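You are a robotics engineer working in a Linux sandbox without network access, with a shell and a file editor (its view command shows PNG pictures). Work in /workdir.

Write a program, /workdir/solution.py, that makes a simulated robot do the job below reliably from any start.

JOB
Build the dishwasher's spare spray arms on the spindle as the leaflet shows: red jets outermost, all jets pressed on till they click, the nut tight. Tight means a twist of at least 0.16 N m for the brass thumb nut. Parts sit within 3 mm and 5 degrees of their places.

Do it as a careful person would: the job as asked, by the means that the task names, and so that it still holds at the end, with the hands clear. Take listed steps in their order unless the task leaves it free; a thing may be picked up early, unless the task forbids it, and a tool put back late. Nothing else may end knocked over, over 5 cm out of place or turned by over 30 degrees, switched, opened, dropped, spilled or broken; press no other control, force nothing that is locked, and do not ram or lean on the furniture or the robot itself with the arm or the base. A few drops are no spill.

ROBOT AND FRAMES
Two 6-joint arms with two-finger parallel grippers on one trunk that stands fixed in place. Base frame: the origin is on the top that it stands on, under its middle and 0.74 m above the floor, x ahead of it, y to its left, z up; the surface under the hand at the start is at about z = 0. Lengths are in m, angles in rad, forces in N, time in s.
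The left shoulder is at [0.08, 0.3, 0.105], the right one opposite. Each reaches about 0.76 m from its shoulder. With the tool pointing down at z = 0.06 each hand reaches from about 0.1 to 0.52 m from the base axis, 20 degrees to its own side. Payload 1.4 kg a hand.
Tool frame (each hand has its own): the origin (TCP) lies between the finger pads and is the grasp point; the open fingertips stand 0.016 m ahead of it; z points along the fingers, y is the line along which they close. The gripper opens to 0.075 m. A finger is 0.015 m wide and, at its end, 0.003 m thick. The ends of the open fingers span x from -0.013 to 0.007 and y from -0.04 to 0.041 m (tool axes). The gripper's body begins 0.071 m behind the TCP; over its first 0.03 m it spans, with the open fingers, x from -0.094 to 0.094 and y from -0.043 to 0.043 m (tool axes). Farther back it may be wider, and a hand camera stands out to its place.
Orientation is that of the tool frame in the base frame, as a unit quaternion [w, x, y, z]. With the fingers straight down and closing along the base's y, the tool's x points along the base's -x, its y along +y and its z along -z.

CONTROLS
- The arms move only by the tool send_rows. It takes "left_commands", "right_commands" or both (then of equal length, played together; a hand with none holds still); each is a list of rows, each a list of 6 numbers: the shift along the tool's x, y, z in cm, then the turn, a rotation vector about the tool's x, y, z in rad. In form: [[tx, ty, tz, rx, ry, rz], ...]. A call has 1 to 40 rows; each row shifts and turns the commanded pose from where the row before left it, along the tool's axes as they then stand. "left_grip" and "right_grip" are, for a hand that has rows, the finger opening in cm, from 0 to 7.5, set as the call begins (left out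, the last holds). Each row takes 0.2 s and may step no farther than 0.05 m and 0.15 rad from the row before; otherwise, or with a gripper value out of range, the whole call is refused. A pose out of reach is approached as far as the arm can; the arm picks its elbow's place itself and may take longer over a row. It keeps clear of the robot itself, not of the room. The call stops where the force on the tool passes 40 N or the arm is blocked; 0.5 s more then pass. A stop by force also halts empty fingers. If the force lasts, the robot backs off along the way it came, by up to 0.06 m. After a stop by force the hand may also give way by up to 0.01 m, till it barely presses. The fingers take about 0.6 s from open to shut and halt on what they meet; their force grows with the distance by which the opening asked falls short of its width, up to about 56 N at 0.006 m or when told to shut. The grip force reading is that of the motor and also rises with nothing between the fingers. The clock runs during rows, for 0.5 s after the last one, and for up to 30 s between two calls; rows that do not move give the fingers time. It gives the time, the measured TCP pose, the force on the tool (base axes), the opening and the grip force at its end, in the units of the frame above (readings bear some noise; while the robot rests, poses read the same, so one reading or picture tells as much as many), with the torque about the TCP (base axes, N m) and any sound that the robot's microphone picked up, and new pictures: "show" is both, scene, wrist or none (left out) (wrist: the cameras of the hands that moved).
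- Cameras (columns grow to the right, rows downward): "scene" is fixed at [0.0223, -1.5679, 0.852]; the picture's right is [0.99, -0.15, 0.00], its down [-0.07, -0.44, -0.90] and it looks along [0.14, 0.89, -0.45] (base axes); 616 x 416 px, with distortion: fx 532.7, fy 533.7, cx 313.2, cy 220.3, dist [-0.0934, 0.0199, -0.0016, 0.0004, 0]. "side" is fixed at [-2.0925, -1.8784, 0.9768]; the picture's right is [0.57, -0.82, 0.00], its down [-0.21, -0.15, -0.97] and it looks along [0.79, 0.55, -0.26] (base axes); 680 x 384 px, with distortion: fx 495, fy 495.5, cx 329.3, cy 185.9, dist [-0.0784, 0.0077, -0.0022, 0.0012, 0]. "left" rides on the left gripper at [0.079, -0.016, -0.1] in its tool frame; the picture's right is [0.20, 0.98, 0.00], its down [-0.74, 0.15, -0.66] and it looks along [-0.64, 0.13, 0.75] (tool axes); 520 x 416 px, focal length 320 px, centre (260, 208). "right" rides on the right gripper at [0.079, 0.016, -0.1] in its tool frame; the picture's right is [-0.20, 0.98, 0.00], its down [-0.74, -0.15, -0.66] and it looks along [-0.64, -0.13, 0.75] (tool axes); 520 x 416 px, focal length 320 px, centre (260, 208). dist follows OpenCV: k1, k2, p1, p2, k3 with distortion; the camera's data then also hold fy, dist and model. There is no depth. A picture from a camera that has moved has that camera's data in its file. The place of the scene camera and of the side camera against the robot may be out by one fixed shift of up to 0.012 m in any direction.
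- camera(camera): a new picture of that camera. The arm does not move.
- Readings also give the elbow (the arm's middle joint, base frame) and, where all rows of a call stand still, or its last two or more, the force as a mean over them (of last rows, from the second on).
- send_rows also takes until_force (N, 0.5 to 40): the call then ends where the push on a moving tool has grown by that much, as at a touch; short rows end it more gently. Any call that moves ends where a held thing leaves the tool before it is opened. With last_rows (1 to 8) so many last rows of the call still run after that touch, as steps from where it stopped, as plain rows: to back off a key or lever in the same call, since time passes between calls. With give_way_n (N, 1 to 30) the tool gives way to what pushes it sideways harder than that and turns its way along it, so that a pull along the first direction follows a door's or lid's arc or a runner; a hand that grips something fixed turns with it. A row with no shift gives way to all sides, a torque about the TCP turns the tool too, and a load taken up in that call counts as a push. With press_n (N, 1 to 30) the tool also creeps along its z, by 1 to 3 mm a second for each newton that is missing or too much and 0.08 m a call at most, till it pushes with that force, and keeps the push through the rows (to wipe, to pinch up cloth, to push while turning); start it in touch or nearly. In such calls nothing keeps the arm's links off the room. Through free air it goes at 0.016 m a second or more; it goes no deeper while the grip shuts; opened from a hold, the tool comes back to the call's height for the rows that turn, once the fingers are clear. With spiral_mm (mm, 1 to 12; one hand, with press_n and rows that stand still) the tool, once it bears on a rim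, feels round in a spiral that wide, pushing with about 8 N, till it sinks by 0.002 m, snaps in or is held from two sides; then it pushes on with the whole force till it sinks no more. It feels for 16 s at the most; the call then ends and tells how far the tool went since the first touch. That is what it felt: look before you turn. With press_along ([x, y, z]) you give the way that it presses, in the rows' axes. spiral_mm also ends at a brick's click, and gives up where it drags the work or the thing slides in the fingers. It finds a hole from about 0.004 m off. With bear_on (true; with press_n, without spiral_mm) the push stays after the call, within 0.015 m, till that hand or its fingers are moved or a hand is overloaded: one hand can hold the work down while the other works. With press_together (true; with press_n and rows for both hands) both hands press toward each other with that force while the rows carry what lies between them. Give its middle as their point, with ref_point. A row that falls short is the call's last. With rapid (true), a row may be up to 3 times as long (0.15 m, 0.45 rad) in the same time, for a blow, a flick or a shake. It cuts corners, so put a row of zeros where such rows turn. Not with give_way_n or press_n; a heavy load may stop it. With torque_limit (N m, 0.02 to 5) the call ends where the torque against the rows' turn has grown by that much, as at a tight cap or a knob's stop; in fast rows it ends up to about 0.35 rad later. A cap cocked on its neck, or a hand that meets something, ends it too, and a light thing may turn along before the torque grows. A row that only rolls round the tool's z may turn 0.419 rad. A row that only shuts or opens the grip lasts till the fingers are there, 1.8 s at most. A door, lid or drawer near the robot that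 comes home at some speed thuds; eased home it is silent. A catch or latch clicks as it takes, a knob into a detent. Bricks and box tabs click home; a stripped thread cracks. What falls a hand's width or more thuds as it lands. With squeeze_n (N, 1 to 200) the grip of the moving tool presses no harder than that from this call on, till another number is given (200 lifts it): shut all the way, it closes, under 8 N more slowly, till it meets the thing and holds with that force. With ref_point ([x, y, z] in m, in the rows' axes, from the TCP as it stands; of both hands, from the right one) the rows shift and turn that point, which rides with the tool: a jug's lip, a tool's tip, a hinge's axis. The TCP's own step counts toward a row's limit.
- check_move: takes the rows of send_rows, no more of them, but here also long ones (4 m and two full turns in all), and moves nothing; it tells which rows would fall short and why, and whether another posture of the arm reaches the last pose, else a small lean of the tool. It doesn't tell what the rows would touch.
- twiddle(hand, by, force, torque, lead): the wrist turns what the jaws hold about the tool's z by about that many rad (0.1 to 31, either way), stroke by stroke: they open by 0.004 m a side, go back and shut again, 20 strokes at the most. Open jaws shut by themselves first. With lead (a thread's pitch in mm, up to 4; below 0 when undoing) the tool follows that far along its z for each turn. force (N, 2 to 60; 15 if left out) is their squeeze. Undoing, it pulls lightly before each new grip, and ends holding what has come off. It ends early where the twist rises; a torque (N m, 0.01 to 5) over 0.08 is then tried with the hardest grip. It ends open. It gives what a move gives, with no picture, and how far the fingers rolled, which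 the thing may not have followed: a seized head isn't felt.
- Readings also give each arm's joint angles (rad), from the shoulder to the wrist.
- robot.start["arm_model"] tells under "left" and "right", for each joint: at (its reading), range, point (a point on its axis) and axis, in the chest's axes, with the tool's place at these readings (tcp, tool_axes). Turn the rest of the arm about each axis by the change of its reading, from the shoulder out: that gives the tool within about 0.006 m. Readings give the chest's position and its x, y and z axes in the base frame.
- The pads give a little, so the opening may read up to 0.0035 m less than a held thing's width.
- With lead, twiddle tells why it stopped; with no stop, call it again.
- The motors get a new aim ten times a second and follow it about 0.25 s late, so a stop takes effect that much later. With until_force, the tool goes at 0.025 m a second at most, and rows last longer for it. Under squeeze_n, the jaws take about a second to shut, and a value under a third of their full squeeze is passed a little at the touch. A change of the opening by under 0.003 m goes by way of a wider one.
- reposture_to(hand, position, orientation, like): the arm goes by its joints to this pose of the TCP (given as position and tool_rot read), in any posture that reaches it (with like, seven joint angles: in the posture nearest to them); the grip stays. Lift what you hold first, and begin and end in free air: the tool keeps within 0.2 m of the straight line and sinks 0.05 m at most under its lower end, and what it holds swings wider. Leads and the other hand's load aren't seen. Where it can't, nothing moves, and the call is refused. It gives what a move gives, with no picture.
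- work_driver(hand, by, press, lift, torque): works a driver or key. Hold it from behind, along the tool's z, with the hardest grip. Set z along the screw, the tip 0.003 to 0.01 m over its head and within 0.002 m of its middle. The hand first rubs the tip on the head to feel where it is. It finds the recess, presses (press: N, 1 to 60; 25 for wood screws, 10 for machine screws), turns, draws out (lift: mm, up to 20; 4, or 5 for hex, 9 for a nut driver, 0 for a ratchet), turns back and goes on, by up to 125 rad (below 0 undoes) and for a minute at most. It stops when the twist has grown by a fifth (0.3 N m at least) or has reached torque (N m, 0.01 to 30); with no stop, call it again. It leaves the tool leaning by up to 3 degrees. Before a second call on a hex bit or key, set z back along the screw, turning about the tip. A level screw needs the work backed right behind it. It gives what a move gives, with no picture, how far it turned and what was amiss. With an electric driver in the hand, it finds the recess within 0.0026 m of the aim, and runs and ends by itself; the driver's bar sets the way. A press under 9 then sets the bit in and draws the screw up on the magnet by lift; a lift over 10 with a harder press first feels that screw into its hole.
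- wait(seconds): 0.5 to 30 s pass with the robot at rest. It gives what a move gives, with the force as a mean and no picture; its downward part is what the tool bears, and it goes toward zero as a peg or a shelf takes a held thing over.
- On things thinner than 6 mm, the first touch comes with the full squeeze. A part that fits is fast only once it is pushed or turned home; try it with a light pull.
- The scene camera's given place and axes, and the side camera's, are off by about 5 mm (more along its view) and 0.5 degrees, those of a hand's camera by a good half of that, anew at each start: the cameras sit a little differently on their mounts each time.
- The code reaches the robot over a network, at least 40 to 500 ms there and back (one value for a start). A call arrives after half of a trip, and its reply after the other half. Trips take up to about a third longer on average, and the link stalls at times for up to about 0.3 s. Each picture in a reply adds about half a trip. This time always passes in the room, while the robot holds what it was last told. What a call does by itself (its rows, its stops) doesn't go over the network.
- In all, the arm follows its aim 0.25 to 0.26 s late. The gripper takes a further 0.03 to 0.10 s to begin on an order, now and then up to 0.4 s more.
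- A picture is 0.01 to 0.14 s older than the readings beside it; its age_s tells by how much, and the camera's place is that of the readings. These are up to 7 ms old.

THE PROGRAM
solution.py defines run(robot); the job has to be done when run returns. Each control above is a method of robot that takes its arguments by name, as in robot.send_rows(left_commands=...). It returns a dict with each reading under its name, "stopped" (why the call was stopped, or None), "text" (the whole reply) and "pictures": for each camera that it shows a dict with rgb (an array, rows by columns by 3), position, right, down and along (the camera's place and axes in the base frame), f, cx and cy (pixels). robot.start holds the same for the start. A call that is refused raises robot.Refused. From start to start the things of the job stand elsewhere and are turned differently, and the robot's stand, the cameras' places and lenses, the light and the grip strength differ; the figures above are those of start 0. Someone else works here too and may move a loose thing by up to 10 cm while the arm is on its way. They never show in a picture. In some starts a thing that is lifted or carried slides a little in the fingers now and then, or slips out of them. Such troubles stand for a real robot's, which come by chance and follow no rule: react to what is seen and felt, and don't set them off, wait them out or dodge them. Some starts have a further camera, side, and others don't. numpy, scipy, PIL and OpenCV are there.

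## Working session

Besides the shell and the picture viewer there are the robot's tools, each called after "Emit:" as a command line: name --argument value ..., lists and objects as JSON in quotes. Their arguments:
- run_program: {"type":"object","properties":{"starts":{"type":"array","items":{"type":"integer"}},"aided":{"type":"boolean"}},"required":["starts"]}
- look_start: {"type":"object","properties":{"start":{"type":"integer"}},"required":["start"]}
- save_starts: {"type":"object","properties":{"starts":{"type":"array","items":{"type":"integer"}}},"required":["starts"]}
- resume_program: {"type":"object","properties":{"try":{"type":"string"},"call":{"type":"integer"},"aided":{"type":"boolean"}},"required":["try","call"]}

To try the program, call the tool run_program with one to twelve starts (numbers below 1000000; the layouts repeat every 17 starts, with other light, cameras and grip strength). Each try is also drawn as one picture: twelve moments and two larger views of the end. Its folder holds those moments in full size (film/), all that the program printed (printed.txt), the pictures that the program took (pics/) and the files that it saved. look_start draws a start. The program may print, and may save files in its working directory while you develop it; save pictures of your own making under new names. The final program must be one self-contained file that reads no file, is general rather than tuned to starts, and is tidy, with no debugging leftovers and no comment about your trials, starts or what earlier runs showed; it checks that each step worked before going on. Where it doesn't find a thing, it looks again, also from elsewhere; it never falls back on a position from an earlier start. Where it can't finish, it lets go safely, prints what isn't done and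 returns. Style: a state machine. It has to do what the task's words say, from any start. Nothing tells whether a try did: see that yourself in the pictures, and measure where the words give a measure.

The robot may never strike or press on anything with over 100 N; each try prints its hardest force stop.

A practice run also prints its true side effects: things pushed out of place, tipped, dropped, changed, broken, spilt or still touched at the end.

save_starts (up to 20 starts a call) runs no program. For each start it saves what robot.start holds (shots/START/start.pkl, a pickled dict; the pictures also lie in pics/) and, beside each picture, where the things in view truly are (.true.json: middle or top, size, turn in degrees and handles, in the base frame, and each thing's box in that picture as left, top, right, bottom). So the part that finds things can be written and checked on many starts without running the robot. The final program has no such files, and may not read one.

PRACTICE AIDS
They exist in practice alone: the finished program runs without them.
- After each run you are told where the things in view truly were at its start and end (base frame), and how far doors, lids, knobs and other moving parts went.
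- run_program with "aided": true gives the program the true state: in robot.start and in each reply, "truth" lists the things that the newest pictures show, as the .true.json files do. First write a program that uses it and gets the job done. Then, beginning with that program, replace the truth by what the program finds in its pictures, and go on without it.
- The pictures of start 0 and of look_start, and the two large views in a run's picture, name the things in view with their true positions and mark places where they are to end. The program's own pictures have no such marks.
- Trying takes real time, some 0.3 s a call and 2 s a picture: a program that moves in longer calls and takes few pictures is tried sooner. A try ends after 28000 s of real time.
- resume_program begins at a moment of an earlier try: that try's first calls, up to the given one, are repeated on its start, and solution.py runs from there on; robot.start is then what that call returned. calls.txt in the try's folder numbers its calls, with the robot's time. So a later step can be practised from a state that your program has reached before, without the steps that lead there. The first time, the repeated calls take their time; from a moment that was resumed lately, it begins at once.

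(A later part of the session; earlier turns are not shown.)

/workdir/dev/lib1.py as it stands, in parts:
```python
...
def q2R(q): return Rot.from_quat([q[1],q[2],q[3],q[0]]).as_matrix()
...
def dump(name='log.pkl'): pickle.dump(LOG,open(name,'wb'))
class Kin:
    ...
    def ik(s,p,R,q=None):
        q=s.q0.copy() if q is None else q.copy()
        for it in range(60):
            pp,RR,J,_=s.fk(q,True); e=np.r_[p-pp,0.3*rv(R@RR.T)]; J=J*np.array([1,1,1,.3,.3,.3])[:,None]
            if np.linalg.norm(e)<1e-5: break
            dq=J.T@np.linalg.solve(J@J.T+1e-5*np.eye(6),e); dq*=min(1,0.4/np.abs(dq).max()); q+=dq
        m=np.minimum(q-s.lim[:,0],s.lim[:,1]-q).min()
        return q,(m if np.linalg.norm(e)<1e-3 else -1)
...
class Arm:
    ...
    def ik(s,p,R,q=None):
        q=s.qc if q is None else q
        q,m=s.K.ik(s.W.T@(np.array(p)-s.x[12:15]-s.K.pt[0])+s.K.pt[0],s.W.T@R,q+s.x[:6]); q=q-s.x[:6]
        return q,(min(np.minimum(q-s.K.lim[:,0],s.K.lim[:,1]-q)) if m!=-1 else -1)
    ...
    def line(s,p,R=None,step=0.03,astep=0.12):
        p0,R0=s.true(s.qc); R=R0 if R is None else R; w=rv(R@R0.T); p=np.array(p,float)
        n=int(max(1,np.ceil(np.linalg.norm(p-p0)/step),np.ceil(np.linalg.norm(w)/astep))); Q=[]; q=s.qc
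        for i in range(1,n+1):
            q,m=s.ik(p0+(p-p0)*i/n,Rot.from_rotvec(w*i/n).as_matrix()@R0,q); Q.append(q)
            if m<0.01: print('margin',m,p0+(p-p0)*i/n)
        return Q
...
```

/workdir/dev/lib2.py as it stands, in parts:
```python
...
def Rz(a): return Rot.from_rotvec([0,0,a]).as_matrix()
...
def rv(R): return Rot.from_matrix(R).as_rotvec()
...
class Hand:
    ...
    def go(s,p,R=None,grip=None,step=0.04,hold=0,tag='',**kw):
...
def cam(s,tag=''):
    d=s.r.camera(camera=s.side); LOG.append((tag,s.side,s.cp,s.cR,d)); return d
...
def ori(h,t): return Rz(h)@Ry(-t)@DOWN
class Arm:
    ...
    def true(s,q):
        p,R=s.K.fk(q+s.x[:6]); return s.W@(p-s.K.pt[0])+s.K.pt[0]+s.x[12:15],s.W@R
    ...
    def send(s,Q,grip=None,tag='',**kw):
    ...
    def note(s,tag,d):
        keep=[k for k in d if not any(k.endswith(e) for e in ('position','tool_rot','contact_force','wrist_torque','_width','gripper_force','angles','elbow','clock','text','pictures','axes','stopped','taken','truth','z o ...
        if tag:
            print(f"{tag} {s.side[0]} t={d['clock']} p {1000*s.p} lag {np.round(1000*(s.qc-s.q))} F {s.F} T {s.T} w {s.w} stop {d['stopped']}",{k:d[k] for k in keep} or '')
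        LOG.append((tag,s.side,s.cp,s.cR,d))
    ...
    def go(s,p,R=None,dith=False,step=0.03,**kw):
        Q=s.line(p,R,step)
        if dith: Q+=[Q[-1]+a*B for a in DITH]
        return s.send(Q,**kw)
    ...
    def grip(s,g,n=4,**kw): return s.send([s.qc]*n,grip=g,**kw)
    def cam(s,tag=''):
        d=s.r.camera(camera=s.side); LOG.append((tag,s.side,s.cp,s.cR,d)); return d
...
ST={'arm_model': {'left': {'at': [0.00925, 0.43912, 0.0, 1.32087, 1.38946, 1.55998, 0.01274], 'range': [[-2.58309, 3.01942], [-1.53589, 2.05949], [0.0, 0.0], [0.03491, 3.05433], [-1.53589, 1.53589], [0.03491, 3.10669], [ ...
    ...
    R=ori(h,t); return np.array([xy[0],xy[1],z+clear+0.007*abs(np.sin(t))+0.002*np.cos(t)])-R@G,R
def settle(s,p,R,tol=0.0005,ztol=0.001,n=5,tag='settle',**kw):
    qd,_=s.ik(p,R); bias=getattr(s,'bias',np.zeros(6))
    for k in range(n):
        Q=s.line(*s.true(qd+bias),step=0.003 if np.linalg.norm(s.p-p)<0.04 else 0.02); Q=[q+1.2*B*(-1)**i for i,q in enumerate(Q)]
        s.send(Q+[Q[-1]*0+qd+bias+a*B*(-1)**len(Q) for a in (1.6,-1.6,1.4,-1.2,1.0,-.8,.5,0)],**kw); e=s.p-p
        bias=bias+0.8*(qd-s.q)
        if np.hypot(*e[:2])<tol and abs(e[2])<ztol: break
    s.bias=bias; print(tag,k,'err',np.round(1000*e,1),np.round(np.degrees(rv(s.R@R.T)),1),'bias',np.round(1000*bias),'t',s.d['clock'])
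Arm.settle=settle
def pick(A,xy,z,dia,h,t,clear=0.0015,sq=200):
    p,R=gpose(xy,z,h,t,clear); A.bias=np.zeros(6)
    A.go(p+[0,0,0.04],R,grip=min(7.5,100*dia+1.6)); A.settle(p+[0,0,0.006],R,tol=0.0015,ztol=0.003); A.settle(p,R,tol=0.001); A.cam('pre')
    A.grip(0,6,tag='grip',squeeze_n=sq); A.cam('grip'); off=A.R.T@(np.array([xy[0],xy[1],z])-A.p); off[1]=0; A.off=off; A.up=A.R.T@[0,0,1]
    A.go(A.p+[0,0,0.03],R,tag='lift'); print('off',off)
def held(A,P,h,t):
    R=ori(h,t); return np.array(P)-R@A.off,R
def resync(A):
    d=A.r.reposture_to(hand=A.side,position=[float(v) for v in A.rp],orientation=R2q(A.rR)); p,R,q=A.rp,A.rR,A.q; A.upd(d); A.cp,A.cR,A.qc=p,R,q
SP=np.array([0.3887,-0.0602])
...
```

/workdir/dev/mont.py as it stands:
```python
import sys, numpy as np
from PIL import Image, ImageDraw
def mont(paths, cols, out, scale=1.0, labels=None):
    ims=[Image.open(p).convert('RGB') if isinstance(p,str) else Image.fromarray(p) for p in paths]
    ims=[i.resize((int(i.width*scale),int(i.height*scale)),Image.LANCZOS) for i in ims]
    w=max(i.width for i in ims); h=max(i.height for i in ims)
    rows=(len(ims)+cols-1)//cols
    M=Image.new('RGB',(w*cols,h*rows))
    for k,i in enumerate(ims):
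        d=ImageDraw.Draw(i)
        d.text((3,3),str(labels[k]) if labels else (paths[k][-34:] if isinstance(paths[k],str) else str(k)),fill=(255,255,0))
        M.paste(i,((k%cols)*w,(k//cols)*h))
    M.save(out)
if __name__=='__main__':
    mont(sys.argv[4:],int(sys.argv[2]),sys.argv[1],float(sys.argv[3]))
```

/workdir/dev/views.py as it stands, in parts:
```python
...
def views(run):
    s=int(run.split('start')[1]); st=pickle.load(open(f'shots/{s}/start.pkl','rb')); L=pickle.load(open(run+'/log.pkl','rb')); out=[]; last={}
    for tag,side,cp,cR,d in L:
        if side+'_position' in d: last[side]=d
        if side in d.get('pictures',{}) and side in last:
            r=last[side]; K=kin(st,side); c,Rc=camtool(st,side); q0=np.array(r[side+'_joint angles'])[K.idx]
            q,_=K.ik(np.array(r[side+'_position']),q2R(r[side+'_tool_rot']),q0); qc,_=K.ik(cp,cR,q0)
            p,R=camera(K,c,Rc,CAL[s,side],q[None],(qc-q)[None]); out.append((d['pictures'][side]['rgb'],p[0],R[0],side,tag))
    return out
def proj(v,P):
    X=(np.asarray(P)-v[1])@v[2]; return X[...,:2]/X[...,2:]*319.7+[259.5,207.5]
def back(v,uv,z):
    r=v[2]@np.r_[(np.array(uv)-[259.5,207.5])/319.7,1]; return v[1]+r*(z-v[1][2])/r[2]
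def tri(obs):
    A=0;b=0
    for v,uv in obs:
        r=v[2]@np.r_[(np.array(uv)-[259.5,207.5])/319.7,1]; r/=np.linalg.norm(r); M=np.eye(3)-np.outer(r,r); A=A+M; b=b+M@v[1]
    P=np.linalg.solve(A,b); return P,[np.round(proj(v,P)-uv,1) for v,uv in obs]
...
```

Emit:
run_program --starts '[9,4]'

```text
start 9: the program ran to its end; ended at 120 s after 110 calls; force stops 0; side effects: none; picture: runs/014_start9/film.png
truly, at the start (base frame, m): slide ring middle [0.454, 0.255, 0.008], turned 77.0 degrees; wide wash arm middle [0.14, 0.075, 0.013], turned -96.0 degrees; spacer bush middle [0.503, -0.366, 0.011], turned 35.0 degrees; thin rinse arm middle [0.508, -0.31, 0.013], turned -177.0 degrees; brass thumb nut middle [0.297, -0.047, 0.011], turned -104.0 degrees; wash jet middle [0.317, 0.088, 0.011], turned -45.0 degrees; wash jet middle [0.505, 0.083, 0.011], turned 117.0 degrees; wash jet middle [0.527, 0.22, 0.01], turned 12.0 degrees; wash jet middle [0.507, -0.084, 0.011], turned -112.0 degrees; drive jet middle [0.382, 0.014, 0.011], turned 24.0 degrees; drive jet middle [0.5, -0.126, 0.011], turned 40.0 degrees; rinse jet middle [0.367, -0.237, 0.011], turned 134.0 degrees; rinse jet middle [0.34, -0.171, 0.011], turned -174.0 degrees; rinse jet middle [0.231, -0.303, 0.011], turned 158.0 degrees; rinse jet middle [0.169, -0.264, 0.008], turned -123.0 degrees; push pin middle [0.409, 0.385, 0.024], turned -90.0 degrees
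truly, at the end (base frame, m): slide ring middle [0.454, 0.255, 0.008], turned 77.0 degrees; wide wash arm middle [0.14, 0.075, 0.013], turned -96.0 degrees; spacer bush middle [0.503, -0.366, 0.011], turned 35.0 degrees; thin rinse arm middle [0.508, -0.31, 0.013], turned -177.0 degrees; brass thumb nut middle [0.297, -0.047, 0.011], turned -104.0 degrees; wash jet middle [0.317, 0.088, 0.011], turned -45.0 degrees; wash jet middle [0.505, 0.083, 0.011], turned 117.0 degrees; wash jet middle [0.527, 0.22, 0.01], turned 12.0 degrees; wash jet middle [0.507, -0.084, 0.011], turned -112.0 degrees; drive jet middle [0.382, 0.014, 0.011], turned 24.0 degrees; drive jet middle [0.5, -0.126, 0.011], turned 40.0 degrees; rinse jet middle [0.367, -0.237, 0.011], turned 134.0 degrees; rinse jet middle [0.34, -0.171, 0.011], turned -174.0 degrees; rinse jet middle [0.231, -0.303, 0.011], turned 158.0 degrees; rinse jet middle [0.169, -0.264, 0.008], turned -123.0 degrees; push pin middle [0.409, 0.385, 0.024], turned -90.0 degrees

start 4: the program ran to its end; ended at 103 s after 110 calls; force stops 0; side effects: none; picture: runs/014_start4/film.png
truly, at the start (base frame, m): slide ring middle [0.331, 0.377, 0.008], turned -8.0 degrees; wide wash arm middle [0.257, 0.211, 0.016], turned -89.0 degrees; spacer bush middle [0.281, -0.046, 0.011], turned -75.0 degrees; thin rinse arm middle [0.209, -0.202, 0.013], turned -179.0 degrees; brass thumb nut middle [0.424, -0.134, 0.011], turned -92.0 degrees; wash jet middle [0.376, 0.096, 0.011], turned 116.0 degrees; wash jet middle [0.346, -0.011, 0.011], turned -49.0 degrees; wash jet middle [0.304, 0.03, 0.011], turned 176.0 degrees; wash jet middle [0.415, 0.367, 0.011], turned 32.0 degrees; drive jet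 middle [0.417, 0.229, 0.011], turned -61.0 degrees; drive jet middle [0.448, -0.061, 0.011], turned 9.0 degrees; rinse jet middle [0.491, 0.052, 0.011], turned -12.0 degrees; rinse jet middle [0.336, -0.26, 0.011], turned 174.0 degrees; rinse jet middle [0.364, 0.146, 0.011], turned 63.0 degrees; rinse jet middle [0.38, -0.075, 0.011], turned 167.0 degrees; rack tag middle [0.474, 0.453, 0.02], turned -90.0 degrees
truly, at the end (base frame, m): slide ring middle [0.331, 0.377, 0.008], turned -8.0 degrees; wide wash arm middle [0.257, 0.211, 0.016], turned -89.0 degrees; spacer bush middle [0.281, -0.046, 0.011], turned -75.0 degrees; thin rinse arm middle [0.209, -0.202, 0.013], turned -179.0 degrees; brass thumb nut middle [0.424, -0.134, 0.011], turned -92.0 degrees; wash jet middle [0.376, 0.096, 0.011], turned 116.0 degrees; wash jet middle [0.346, -0.011, 0.011], turned -49.0 degrees; wash jet middle [0.304, 0.03, 0.011], turned 176.0 degrees; wash jet middle [0.415, 0.367, 0.011], turned 32.0 degrees; drive jet middle [0.417, 0.229, 0.011], turned -61.0 degrees; drive jet middle [0.448, -0.061, 0.011], turned 9.0 degrees; rinse jet middle [0.336, -0.26, 0.011], turned 174.0 degrees; rinse jet middle [0.364, 0.146, 0.011], turned 63.0 degrees; rinse jet middle [0.38, -0.075, 0.011], turned 167.0 degrees; rack tag middle [0.474, 0.453, 0.02], turned -90.0 degrees; push pin middle [0.409, 0.485, 0.024], turned -90.0 degrees
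```

```bash
cd /workdir && cat > /tmp/d.py <<'E'
import pickle,numpy as np,cv2
W=1900;H=170
im=np.full((H*6,W,3),255,np.uint8)
for s,col in ((9,(255,0,0)),(4,(0,0,255))):
    o=pickle.load(open(f'runs/014_start{s}/out.pkl','rb'))
    for j in range(6):
        f=lambda i,v:(int(10+i*17),int(H*j+H/2-v*1.3))
        for g in (-40,-20,0,20,40): cv2.line(im,f(0,g),f(110,g),(220,220,220),1)
        for i,(a,q,t) in enumerate(o):
            cv2.circle(im,f(i,a if i<95 else a-100),2,(0,0,0),-1); cv2.circle(im,f(i,q[j]),2,col,-1)
            if i: cv2.line(im,f(i-1,o[i-1][1][j]),f(i,q[j]),col,1)
cv2.imwrite('pics/m1.png',im)
E
python3 /tmp/d.py
```

```text
(no output)
```

View /workdir/pics/m1.png

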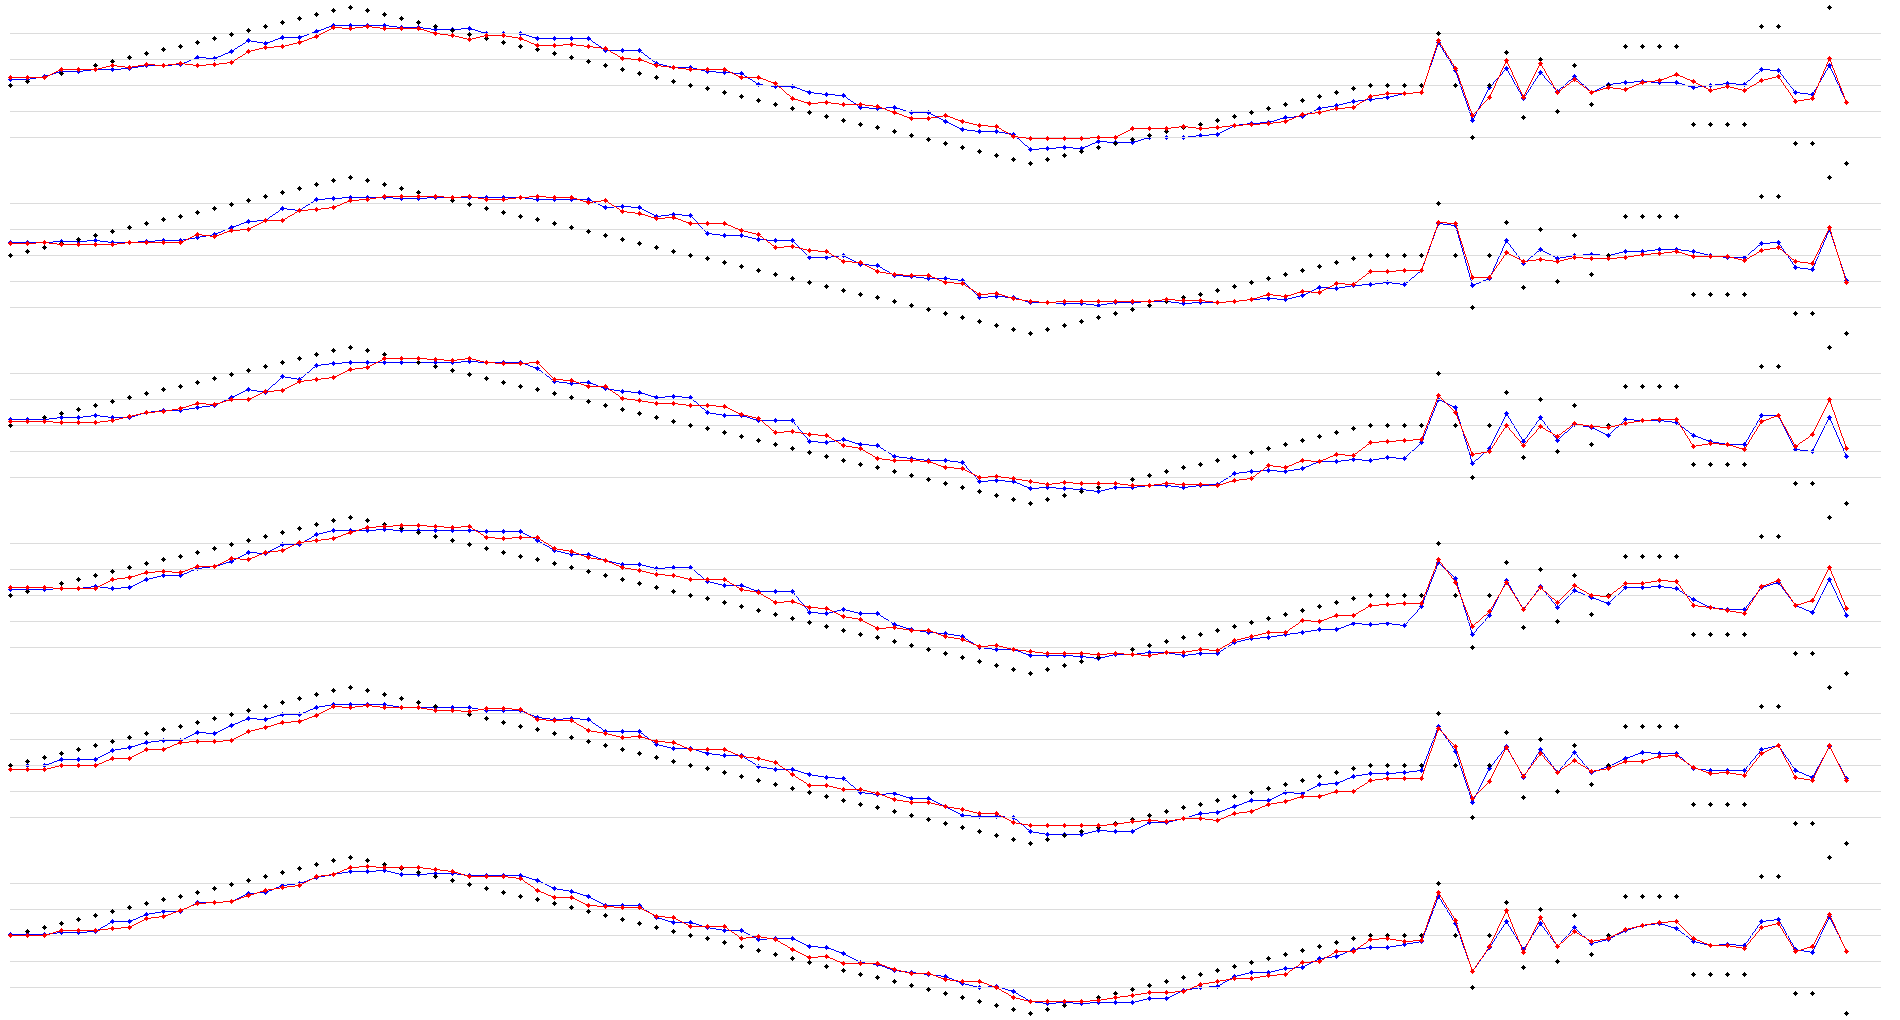

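```bash
cd /workdir
cat > /tmp/c.py <<'E'
import sys; sys.path.insert(0,'dev')
from views import *
from mont import mont
np.set_printoptions(precision=4)
V=views('runs/013_start9')
def rect(v,c,yaw,z,L=0.17,W=0.025,res=0.0002):
    xs=np.arange(-L,L,res); ys=np.arange(-W,W,res); X,Y=np.meshgrid(xs,ys); R=Rz(np.radians(yaw))
    P=np.stack([X,-Y,0*X],-1)@R.T+[c[0],c[1],z]; u=proj(v,P).astype(np.float32); im=cv2.remap(v[0],u,None,cv2.INTER_CUBIC)
    for x in (-131,-93,-55,0,55,93,131):
        i=int(round((x/1000+L)/res)); cv2.circle(im,(i,int(W/res)),2,(255,0,255),-1)
    return im
mont([rect(v,(0.3887,-0.0602),90,0.064) for v in V[-5:]],1,'pics/m1.png')
E
OMP_NUM_THREADS=1 python3 /tmp/c.py
```

```text
(no output)
```

View /workdir/pics/m1.png

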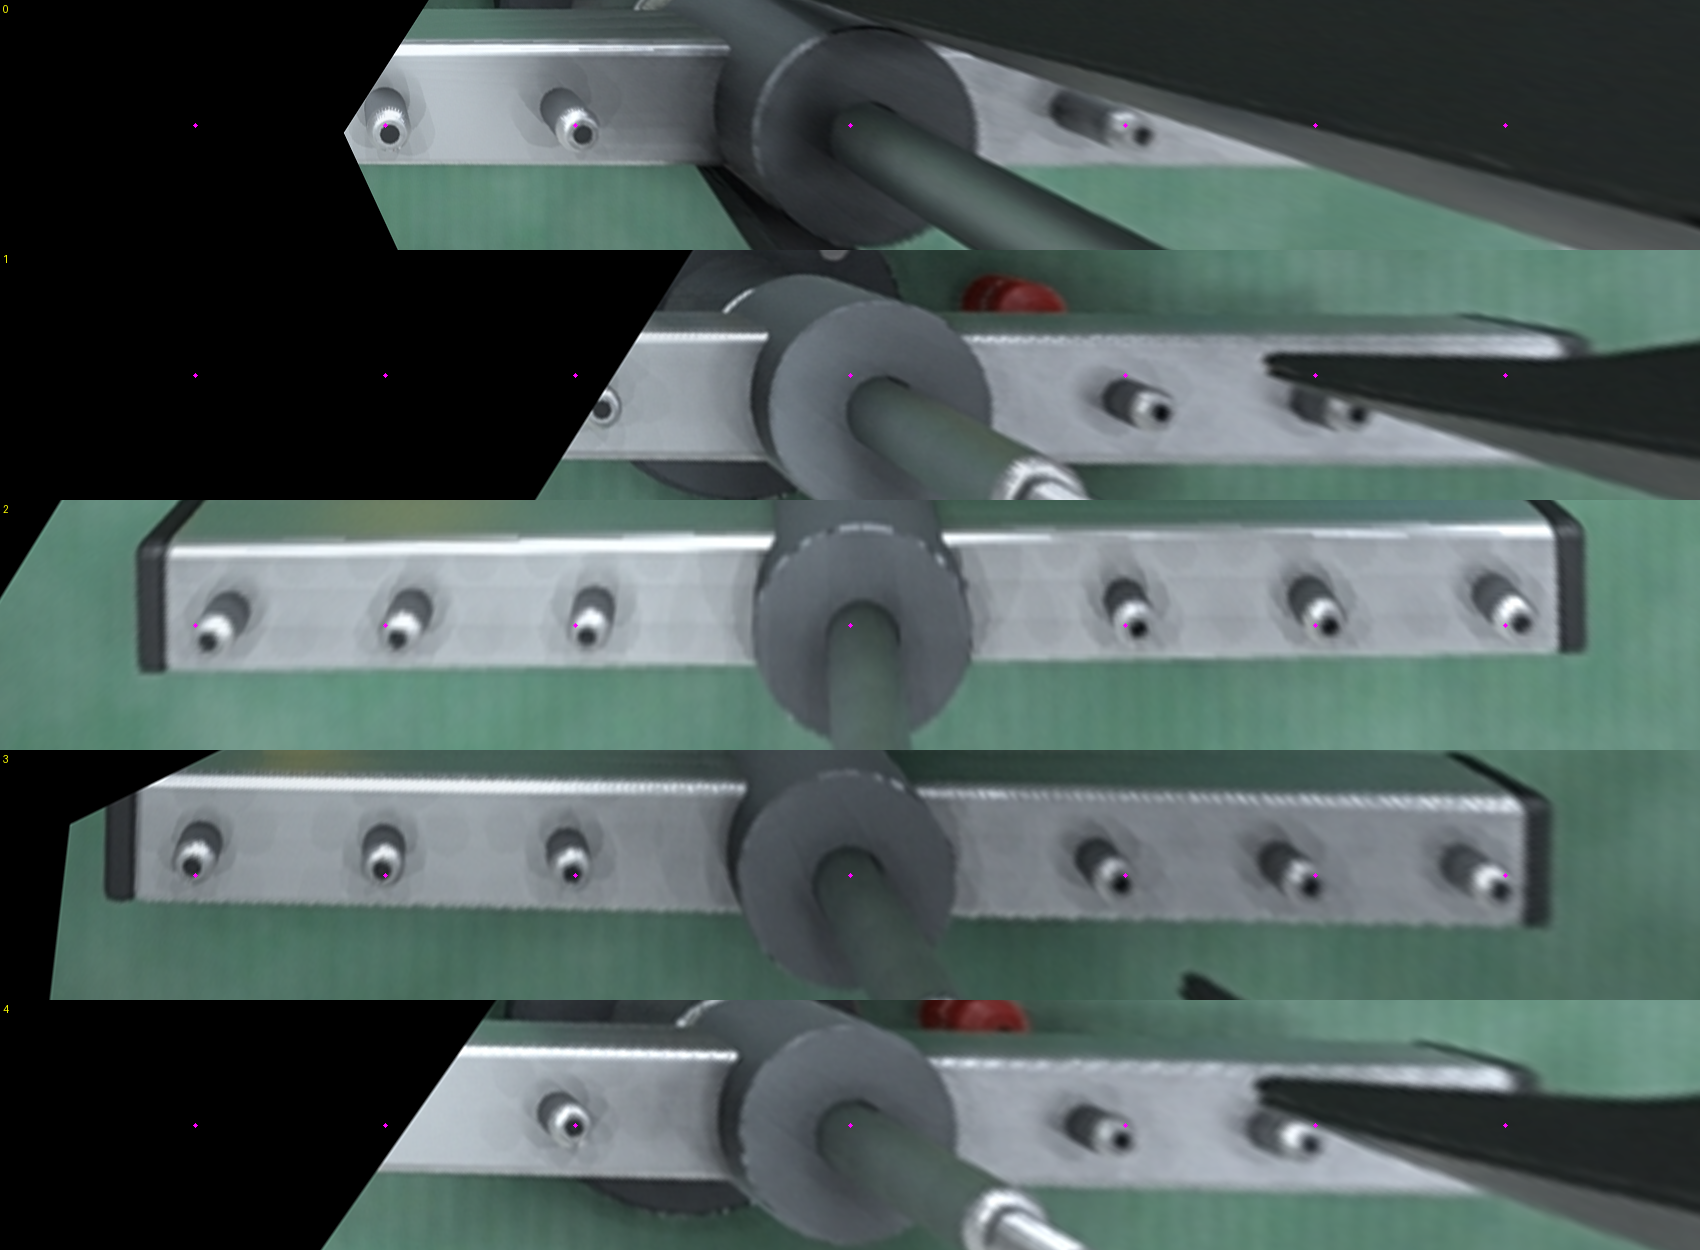

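```bash
cd /workdir && python3 - <<'E'
s=open('dev/views.py').read()
s=s.replace("q,_=K.ik(np.array(r[side+'_position']),q2R(r[side+'_tool_rot']),q0); qc,_=K.ik(cp,cR,q0)",
"pic=d['pictures'][side]; U,_,Vt=np.linalg.svd(np.array([pic['right'],pic['down'],pic['along']]).T@Rc.T); Rt=U@Vt; q,_=K.ik(np.array(pic['position'])-Rt@c,Rt,q0); qc,_=K.ik(cp,cR,q0)")
open('dev/views.py','w').write(s)
E
cat > /tmp/c.py <<'E'
import sys; sys.path.insert(0,'dev')
from views import *
from mont import mont
np.set_printoptions(precision=4)
V=views('runs/004_start9')[-3:]+views('runs/013_start9')[-3:]+views('runs/011_start9')[-6:-5]+views('runs/006_start9')[1:2]
ims=[]
for v in V:
    ims.append(cv2.resize(v[0],None,fx=1,fy=1))
mont(ims,4,'pics/m1.png')
pickle.dump(V,open('/tmp/V.pkl','wb'))
E
OMP_NUM_THREADS=1 python3 /tmp/c.py
```

```text
(no output)
```

View /workdir/pics/m1.png

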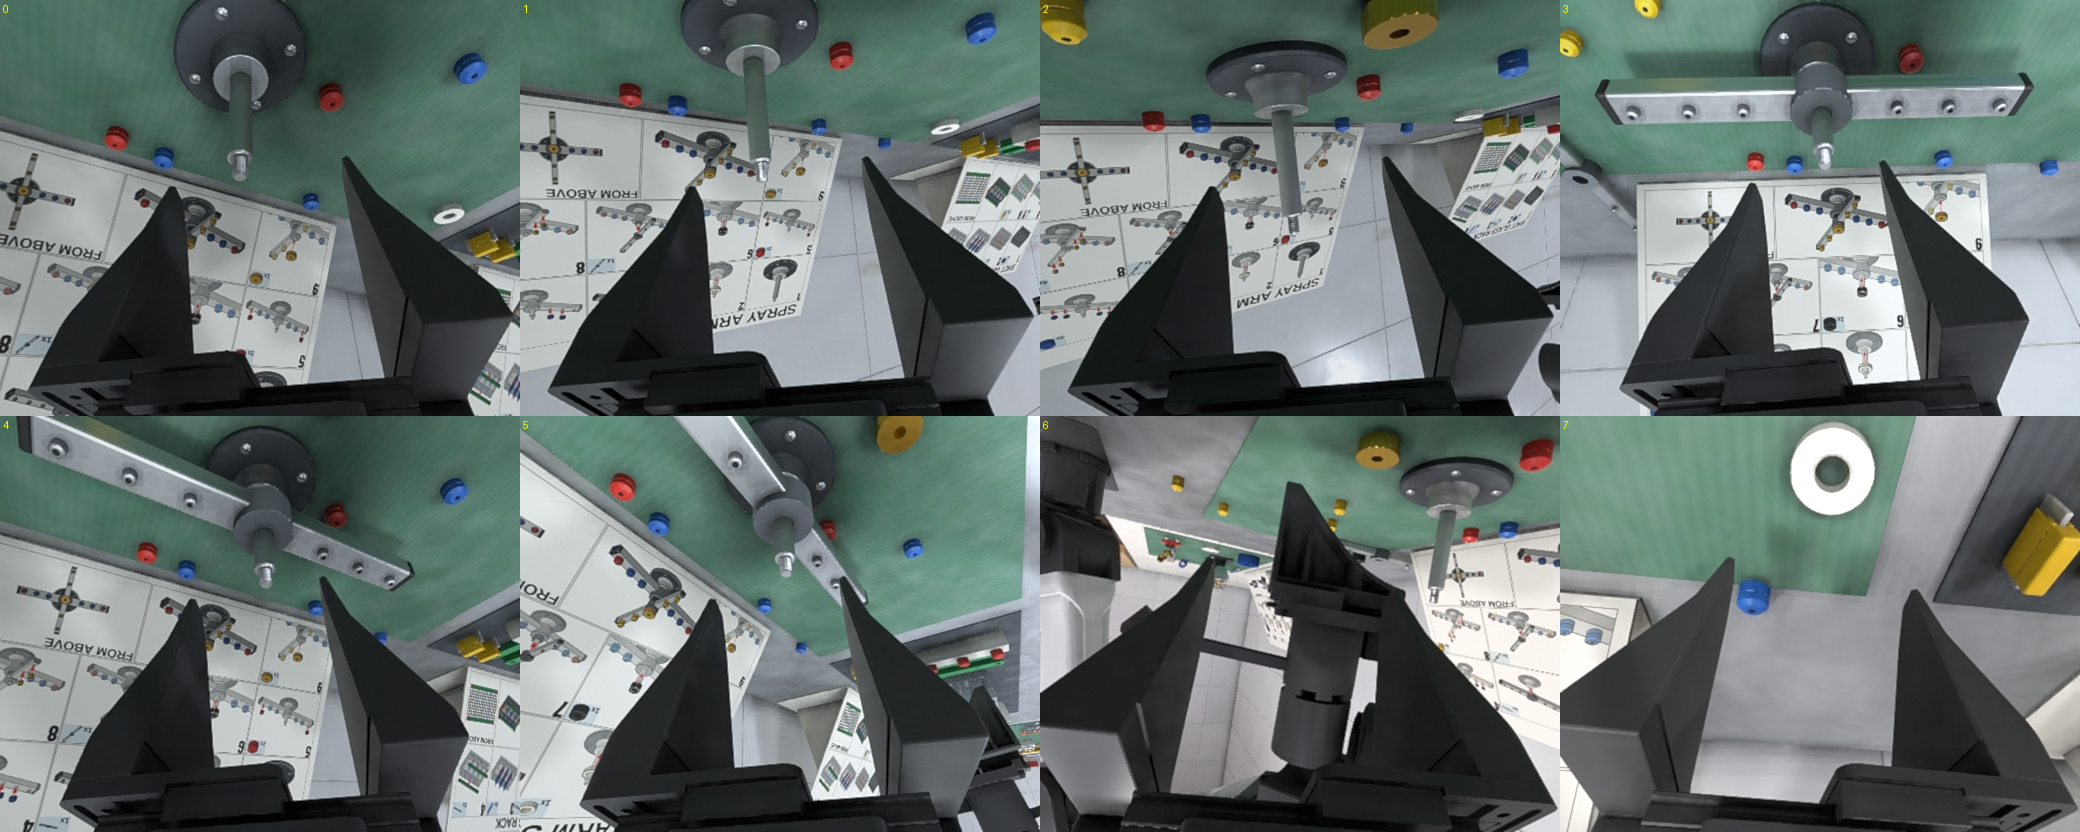

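```bash
cd /workdir && cat > /tmp/c.py <<'E'
import sys; sys.path.insert(0,'dev')
from views import *
from mont import mont
np.set_printoptions(precision=4)
V=pickle.load(open('/tmp/V.pkl','rb'))
def o(k,x,y): return V[k],np.array([x%520,y%416],float)
print('BL',tri([o(0,335,224),o(1,842,139),o(2,1363,127),o(3,1985,174),o(5,770,629)]))
print('TL',tri([o(1,800,314),o(2,1324,286)]))
print('BR',tri([o(3,1637,183),o(6,1412,550)]))
print('cross',tri([o(0,24,190),o(1,552,148),o(2,1082,172),o(3,1710,220),o(4,72,601),o(6,1463,575)]))
print('nut9',tri([o(0,256,279),o(1,771,194),o(2,1314,167),o(4,265,677)]))
print('red5',tri([o(0,240,354),o(1,760,253),o(2,1285,239),o(4,253,748)]))
print('mat corner',back(V[7],(1867-1560,596-416),0.003),back(V[5],(821-520,654-416),0.003),back(V[6],(1205-1040,545-416),0.003),back(V[7],(1150+40-520*2+0,0),0.003))
print('neigh',back(V[7],(1933-1560,600-416),0.003))
E
OMP_NUM_THREADS=1 python3 /tmp/c.py
```

```text
BL (array([0.5395, 0.1458, 0.0064]), [array([1.4, 0.8]), array([-1.3, -1.5]), array([-0. ,  0.3]), array([-1.3, -1.3]), array([0.4, 1.8])])
TL (array([0.6835, 0.1474, 0.2632]), [array([ 1.1, -0.2]), array([-1. ,  0.2])])
BR (array([ 0.5532, -0.2781, -0.0052]), [array([0.7, 0.9]), array([-0.6, -0.5])])
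cross (array([ 0.5694, -0.1853,  0.0418]), [array([3.4, 2.5]), array([ 1.6, -1.2]), array([-0.7, -2.4]), array([3.3, 0.7]), array([-4.8,  0.3]), array([-3.3,  0.3])])
nut9 (array([0.6083, 0.0735, 0.0642]), [array([ 7.7, -2. ]), array([ 4. , -7.2]), array([-16.6,   9.8]), array([ 6.7, -0.2])])
red5 (array([0.625, 0.05 , 0.155]), [array([0.7, 2.7]), array([-0.3, -1.3]), array([-0.5,  0.6]), array([ 0.2, -1.5])])
mat corner [0.5255 0.2872 0.003 ] [0.5171 0.2712 0.003 ] [ 0.2575 -0.6631  0.003 ] [0.4406 0.2063 0.003 ]
neigh [0.524  0.3276 0.003 ]
```

```bash
cd /workdir
python3 - <<'E'
s=open('dev/lib2.py').read()
a=s.index('def settle'); b=s.index('Arm.settle=settle')
s=s[:a]+'''BT=np.array([9,24,-18,14,10,10])*1e-3
def settle(s,p,R,tol=0.0006,ztol=0.0015,n=3,tag='settle',N=14,**kw):
    qd,_=s.ik(p,R); bias=getattr(s,'bias',np.zeros(6))
    for k in range(n):
        Q=s.line(*s.true(qd+bias),step=0.004 if np.linalg.norm(s.p-p)<0.04 else 0.02)[:-1]; Q+=[qd+bias]*N
        amp=np.r_[np.full(len(Q)-N,1.3),np.linspace(1.6,0.6,N)]
        s.send([q+a*BT*(-1)**i for i,(q,a) in enumerate(zip(Q,amp))]+[qd+bias]*2,**kw); e=s.p-p
        bias=bias+0.8*(qd-s.q); print('   ',np.round(1000*e,1))
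        if np.hypot(*e[:2])<tol and abs(e[2])<ztol: break
    s.bias=bias; print(tag,k,'err',np.round(1000*e,1),np.round(np.degrees(rv(s.R@R.T)),1),'bias',np.round(1000*bias),'t',s.d['clock'])
'''+s[b:]
open('dev/lib2.py','w').write(s)
E
cat dev/lib2.py > solution.py; cat >> solution.py <<'E'
def jet(A,N,h,t,zt=0.064,off=(0,0)):
    A.bias=np.zeros(6); N=np.array(N)+off; p,R=held(A,[*N,zt+0.02],h,t); A.go([A.p[0],A.p[1],p[2]+0.01]); A.go(p+[0,0,0.005],R); A.settle(p,R); A.cam('hover')
    p,R=held(A,[*N,zt+0.004],h,t); A.settle(p,R); A.cam('near'); p0,R0=A.true(A.qc)
    for k in range(1,12):
        d=A.go(p0-[0,0,0.005*k],R0,step=0.0025); A.note('press%d'%k,d); print('      jet at',np.round(1000*(A.p+A.R@A.off-[*N,zt]),1))
        if 'click' in d['text']: print(d['text']); break
    A.cam('pressed'); A.go(p0-[0,0,0.012],R0,tag='relax'); A.grip(2.8,tag='open'); A.go([A.p[0],A.p[1],0.11],R,tag='up'); A.grip(7.5); A.cam('after')
def run(robot):
    L=Arm(robot,'left',9,ST); R=Arm(robot,'right',9,ST)
    try:
        resync(L); resync(R); R.go([0.3,-0.3,0.14],ori(0,0.25))
        L.go([0.3,0.15,0.12],ori(-0.5,0.25)); pick(L,(0.317,0.088),0.003,0.018,-0.6,0.25,clear=0.002)
        jet(L,SP+[0,0.055],-0.6,0.25)
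    finally: dump()
E
```

```text
(no output)
```

Emit:
resume_program --try "runs/013_start9" --call 94 --aided true

```text
start 9: the program ran to its end; ended at 269 s after 40 calls; force stops 0; side effects: none; picture: runs/015_start9/film.png
truly, at the start (base frame, m): slide ring middle [0.454, 0.255, 0.008], turned 77.0 degrees; wide wash arm middle [0.14, 0.075, 0.013], turned -96.0 degrees; spacer bush middle [0.503, -0.366, 0.011], turned 35.0 degrees; thin rinse arm middle [0.508, -0.31, 0.013], turned -177.0 degrees; brass thumb nut middle [0.297, -0.047, 0.011], turned -104.0 degrees; wash jet middle [0.317, 0.088, 0.011], turned -45.0 degrees; wash jet middle [0.505, 0.083, 0.011], turned 117.0 degrees; wash jet middle [0.527, 0.22, 0.01], turned 12.0 degrees; wash jet middle [0.507, -0.084, 0.011], turned -112.0 degrees; drive jet middle [0.382, 0.014, 0.011], turned 24.0 degrees; drive jet middle [0.5, -0.126, 0.011], turned 40.0 degrees; rinse jet middle [0.367, -0.237, 0.011], turned 134.0 degrees; rinse jet middle [0.34, -0.171, 0.011], turned -174.0 degrees; rinse jet middle [0.231, -0.303, 0.011], turned 158.0 degrees; rinse jet middle [0.169, -0.264, 0.008], turned -123.0 degrees; push pin middle [0.409, 0.385, 0.024], turned -90.0 degrees
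truly, at the end (base frame, m): slide ring middle [0.389, -0.06, 0.034], turned 8.0 degrees; wide wash arm middle [0.389, -0.06, 0.051], turned -92.0 degrees; spacer bush middle [0.503, -0.366, 0.011], turned 35.0 degrees; thin rinse arm middle [0.508, -0.31, 0.013], turned -177.0 degrees; brass thumb nut middle [0.297, -0.047, 0.011], turned -104.0 degrees; wash jet middle [0.39, -0.005, 0.064], turned -46.0 degrees; wash jet middle [0.505, 0.083, 0.011], turned 117.0 degrees; wash jet middle [0.527, 0.22, 0.01], turned 12.0 degrees; wash jet middle [0.507, -0.084, 0.011], turned -112.0 degrees; drive jet middle [0.382, 0.014, 0.011], turned 24.0 degrees; drive jet middle [0.5, -0.126, 0.011], turned 40.0 degrees; rinse jet middle [0.367, -0.237, 0.011], turned 134.0 degrees; rinse jet middle [0.34, -0.171, 0.011], turned -174.0 degrees; rinse jet middle [0.231, -0.303, 0.011], turned 158.0 degrees; rinse jet middle [0.169, -0.264, 0.008], turned -123.0 degrees; spray arm set leaflet middle [0.636, -0.06, 0.133], turned -90.0 degrees
.7 -4. ]
    [ 1.1 -0.6 -2.8]
settle 2 err [ 1.1 -0.6 -2.8] [0.1 0.1 0.1] bias [ -0. -12.  -8.   2.   1.  -2.] t 247.0
press1 l t=248.8 p [385.2553  -3.8209  80.3219] lag [ -2. -14.  -2.  -6.   0.  -2.] F [ 5.9 -5.3  1.5] T [0.07 0.05 0.03] w 0.0167 stop None 
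      jet at [-0.6 -0.6 -2.4]
press2 l t=250.1 p [385.2274  -3.6266  77.8588] lag [ -2. -14.   9. -16.   0.  -2.] F [ 6.2 -6.1  3.6] T [ 0.07  0.09 -0.03] w 0.0167 stop None 
      jet at [-0.6 -0.4 -4.9]
press3 l t=251.4 p [385.1978  -2.8482  77.009 ] lag [ -1.  -8.  14. -25.  -2.  -3.] F [ 5.8 -5.6  3.9] T [0.02 0.07 0.05] w 0.0167 stop None 
      jet at [-0.5  0.4 -5.7]
press4 l t=252.8 p [385.2762  -2.7465  73.912 ] lag [ -1.  -8.  22. -32.  -1.  -3.] F [ 6.3 -5.6  5.4] T [ 0.    0.03 -0.02] w 0.0167 stop None {'heard': 'snap'}
      jet at [-0.5  0.5 -8.8]
press5 l t=254.1 p [385.1529  -2.5149  73.4376] lag [ -1.   6.  14. -28.  -2.  -4.] F [ 6.  -3.3  5.4] T [-0.06  0.07  0.  ] w 0.0167 stop None 
      jet at [-0.4  0.6 -9.2]
press6 l t=255.4 p [385.465   -2.1866  72.9902] lag [ -0.  10.  26. -41.  -1.  -4.] F [ 5.9 -4.6  7.2] T [-0.08  0.11 -0.01] w 0.0167 stop None 
      jet at [-0.1  0.9 -9.7]
press7 l t=256.8 p [385.0333  -2.3283  72.6239] lag [ -1.  19.  29. -47.  -2.  -3.] F [ 4.6 -3.1  8.7] T [-0.12  0.12  0.01] w 0.0167 stop None 
      jet at [ -0.4   0.7 -10. ]
press8 l t=258.1 p [385.6766  -1.655   71.9852] lag [  1.  30.  27. -47.  -1.  -2.] F [ 4.1 -2.5  9.9] T [-0.13  0.12 -0.04] w 0.0167 stop None 
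      jet at [  0.4   1.2 -10.6]
press9 l t=259.5 p [385.3556  -2.1999  71.5881] lag [ -0.  36.  37. -59.  -3.  -5.] F [ 2.8 -2.5 11.7] T [-0.12  0.17  0.  ] w 0.0167 stop None 
      jet at [  0.1   0.7 -11. ]
press10 l t=260.8 p [385.3702  -2.283   71.4324] lag [ -0.  48.  36. -61.  -3.  -4.] F [ 3.2 -1.1 12.1] T [-0.07  0.26  0.02] w 0.0167 stop None 
      jet at [  0.3   0.5 -11.1]
press11 l t=262.1 p [386.0799  -1.7312  70.9957] lag [  2.  58.  37. -63.   0.  -2.] F [ 2.3 -0.7 14.2] T [-0.05  0.19  0.01] w 0.0167 stop None 
      jet at [  1.    0.9 -11.5]
relax l t=263.6 p [387.35    -1.981   77.4047] lag [  2.   9. -27.  15.   0.  -2.] F [-6.5  6.5 -5.1] T [-0.01 -0.05  0.01] w 0.0167 stop None 
open l t=265.8 p [387.3902  -1.1249  78.3163] lag [  2.  11. -26.  12.  -1.  -2.] F [-0.2  0.   0.4] T [-0.02  0.01  0.02] w 0.0274 stop None 
up l t=266.9 p [390.0021  -5.884  119.9501] lag [ -3.  31. -17.  35.  -5.  -7.] F [-6.7  5.6 -3.2] T [-0.07 -0.09 -0.01] w 0.0274 stop None
```

```bash
cd /workdir && head -32 runs/015_start9/printed.txt | cut -c1-170; python3 dev/mont.py pics/m1.png 3 1.3 $(ls runs/015_start9/pics/*_left.png | tail -6); python3 - <<'E'
import pickle
L=pickle.load(open('runs/015_start9/log.pkl','rb'))
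for l in L:
    if 'heard' in l[4]: print(l[4]['text']); break
for l in L[-1:]: print(l[4].get('truth'))
E
```

```text
    [-1.5  0.9  0.1]
    [-0.1  0.5 -2.3]
settle 1 err [-0.1  0.5 -2.3] [0.  0.5 0.1] bias [ 1. -4. -1. -3.  3.  2.] t 207.6
    [-1.8 -0.3 -0.1]
    [-0.3  0.2 -0.6]
settle 1 err [-0.3  0.2 -0.6] [0.1 0.1 0. ] bias [-1. -3. -4. -3.  2. -0.] t 215.7
grip l t=218.1 p [314.3099  90.4312  21.6977] lag [ 0. -2. -6. -1.  1. -2.] F [ 0.8 -1.3 -0.3] T [0.04 0.04 0.01] w 0.0167 stop None 
lift l t=219.4 p [315.166   88.9761  42.8961] lag [ -2. -12. -21.  36.  -3.  -3.] F [ 0.9 -0.1 -2.5] T [-0.05 -0.08  0.  ] w 0.0167 stop None 
off [0.0012 0.     0.019 ]
    [-1.6  0.4  2.4]
    [-1.8 -0.2  0.2]
    [-0.5 -0.6 -1.3]
settle 2 err [-0.5 -0.6 -1.3] [0.  0.2 0. ] bias [ -1.   9. -13.   2.   3.  -1.] t 234.3
    [-0.9  0.8 -3.8]
    [ 0.1 -0.7 -4. ]
    [ 1.1 -0.6 -2.8]
settle 2 err [ 1.1 -0.6 -2.8] [0.1 0.1 0.1] bias [ -0. -12.  -8.   2.   1.  -2.] t 247.0
press1 l t=248.8 p [385.2553  -3.8209  80.3219] lag [ -2. -14.  -2.  -6.   0.  -2.] F [ 5.9 -5.3  1.5] T [0.07 0.05 0.03] w 0.0167 stop None 
      jet at [-0.6 -0.6 -2.4]
press2 l t=250.1 p [385.2274  -3.6266  77.8588] lag [ -2. -14.   9. -16.   0.  -2.] F [ 6.2 -6.1  3.6] T [ 0.07  0.09 -0.03] w 0.0167 stop None 
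      jet at [-0.6 -0.4 -4.9]
press3 l t=251.4 p [385.1978  -2.8482  77.009 ] lag [ -1.  -8.  14. -25.  -2.  -3.] F [ 5.8 -5.6  3.9] T [0.02 0.07 0.05] w 0.0167 stop None 
      jet at [-0.5  0.4 -5.7]
press4 l t=252.8 p [385.2762  -2.7465  73.912 ] lag [ -1.  -8.  22. -32.  -1.  -3.] F [ 6.3 -5.6  5.4] T [ 0.    0.03 -0.02] w 0.0167 stop None {'heard': 'snap'}
      jet at [-0.5  0.5 -8.8]
press5 l t=254.1 p [385.1529  -2.5149  73.4376] lag [ -1.   6.  14. -28.  -2.  -4.] F [ 6.  -3.3  5.4] T [-0.06  0.07  0.  ] w 0.0167 stop None 
      jet at [-0.4  0.6 -9.2]
press6 l t=255.4 p [385.465   -2.1866  72.9902] lag [ -0.  10.  26. -41.  -1.  -4.] F [ 5.9 -4.6  7.2] T [-0.08  0.11 -0.01] w 0.0167 stop None 
      jet at [-0.1  0.9 -9.7]
press7 l t=256.8 p [385.0333  -2.3283  72.6239] lag [ -1.  19.  29. -47.  -2.  -3.] F [ 4.6 -3.1  8.7] T [-0.12  0.12  0.01] w 0.0167 stop None 
      jet at [ -0.4   0.7 -10. ]
press8 l t=258.1 p [385.6766  -1.655   71.9852] lag [  1.  30.  27. -47.  -1.  -2.] F [ 4.1 -2.5  9.9] T [-0.13  0.12 -0.04] w 0.0167 stop None 
clock: 252.8
left_position: [0.3862, -0.0001, 0.0786]
left_tool_rot: [0.111, 0.299, 0.947, -0.035]
left_contact_force: [6.3, -5.6, 5.4]
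left_wrist_torque: [0.0, 0.03, -0.02]
left_width: 0.0167
left_gripper_force: 52.3
left_joint angles: [0.744, 0.642, 0.0, 1.143, 1.122, 1.6, 0.127]
left_elbow: [0.1926, 0.1811, 0.313]
right_position: [0.2991, -0.2999, 0.1356]
right_tool_rot: [0.086, 0.034, 0.996, 0.006]
right_contact_force: [2.2, 0.4, 0.9]
right_wrist_torque: [0.04, 0.07, 0.01]
right_width: 0.0557
right_gripper_force: 0.0
right_joint angles: [-0.016, -0.115, 0.0, 1.876, 1.21, 1.562, 0.054]
right_elbow: [0.0488, -0.2994, 0.3695]
left joints allow a turn about the tool's z of: [2.269, -1.92]
chest position: [-0.0001, -0.0, 0.1048]
chest axes: [[1.0, 0.0, 0.0], [0.0, 1.0, 0.0], [0.0, 0.0, 1.0]]
head pan, tilt: [-0.023, 1.014]
heard: snap
[{'name': 'slide ring', 'centre': [0.389, -0.06, 0.034], 'size': [0.034, 0.034, 0.009], 'yaw': 8.0, 'tilt': 0, 'foot_top_z': [0.029, 0.038]}, {'name': 'wide wash arm', 'centre': [0.389, -0.06, 0.051], 'size': [0.304, 0.044, 0.026], 'yaw': -92.0, 'tilt': 0, 'foot_top_z': [0.038, 0.064]}, {'name': 'spacer bush', 'centre': [0.503, -0.366, 0.011], 'size': [0.026, 0.026, 0.016], 'yaw': 35.0, 'tilt': 0, 'foot_top_z': [0.003, 0.019]}, {'name': 'thin rinse arm', 'centre': [0.508, -0.31, 0.013], 'size': [0.264, 0.032, 0.02], 'yaw': -177.0, 'tilt': 0, 'foot_top_z': [0.003, 0.023]}, {'name': 'brass thumb nut', 'centre': [0.297, -0.047, 0.011], 'size': [0.032, 0.032, 0.015], 'yaw': -104.0, 'tilt': 0, 'foot_top_z': [0.003, 0.018]}, {'name': 'wash jet', 'centre': [0.39, -0.005, 0.064], 'size': [0.018, 0.018, 0.015], 'yaw': -46.0, 'tilt': 0, 'foot_top_z': [0.056, 0.071]}, {'name': 'wash jet', 'centre': [0.505, 0.083, 0.011], 'size': [0.018, 0.018, 0.015], 'yaw': 117.0, 'tilt': 0, 'foot_top_z': [0.003, 0.018]}, {'name': 'wash jet', 'centre': [0.527, 0.22, 0.01], 'size': [0.018, 0.018, 0.015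], 'yaw': 12.0, 'tilt': 18, 'foot_top_z': [-0.001, 0.02]}, {'name': 'wash jet', 'centre': [0.507, -0.084, 0.011], 'size': [0.018, 0.018, 0.015], 'yaw': -112.0, 'tilt': 0, 'foot_top_z': [0.003, 0.018]}, {'name': 'drive jet', 'centre': [0.382, 0.014, 0.011], 'size': [0.018, 0.018, 0.015], 'yaw': 24.0, 'tilt': 0, 'foot_top_z': [0.003, 0.018]}, {'name': 'drive jet', 'centre': [0.5, -0.126, 0.011], 'size': [0.018, 0.018, 0.015], 'yaw': 40.0, 'tilt': 0, 'foot_top_z': [0.003, 0.018]}, {'name': 'rinse jet', 'centre': [0.367, -0.237, 0.011], 'size': [0.014, 0.014, 0.015], 'yaw': 134.0, 'tilt': 0, 'foot_top_z': [0.003, 0.018]}, {'name': 'rinse jet', 'centre': [0.34, -0.171, 0.011], 'size': [0.014, 0.014, 0.015], 'yaw': -174.0, 'tilt': 0, 'foot_top_z': [0.003, 0.018]}, {'name': 'rinse jet', 'centre': [0.231, -0.303, 0.011], 'size': [0.014, 0.014, 0.015], 'yaw': 158.0, 'tilt': 0, 'foot_top_z': [0.003, 0.018]}, {'name': 'rinse jet', 'centre': [0.169, -0.264, 0.008], 'size': [0.014, 0.014, 0.015], 'yaw': -123.0, 'tilt': 0, 'foot_top_z': [0.0, 0.015]}, {'name': 'spray arm set leaflet', 'centre': [0.636, -0.06, 0.133], 'size': [0.42, 0.193, 0.265], 'yaw': -90.0, 'tilt': 0, 'foot_top_z': [0.0, 0.265]}]
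```

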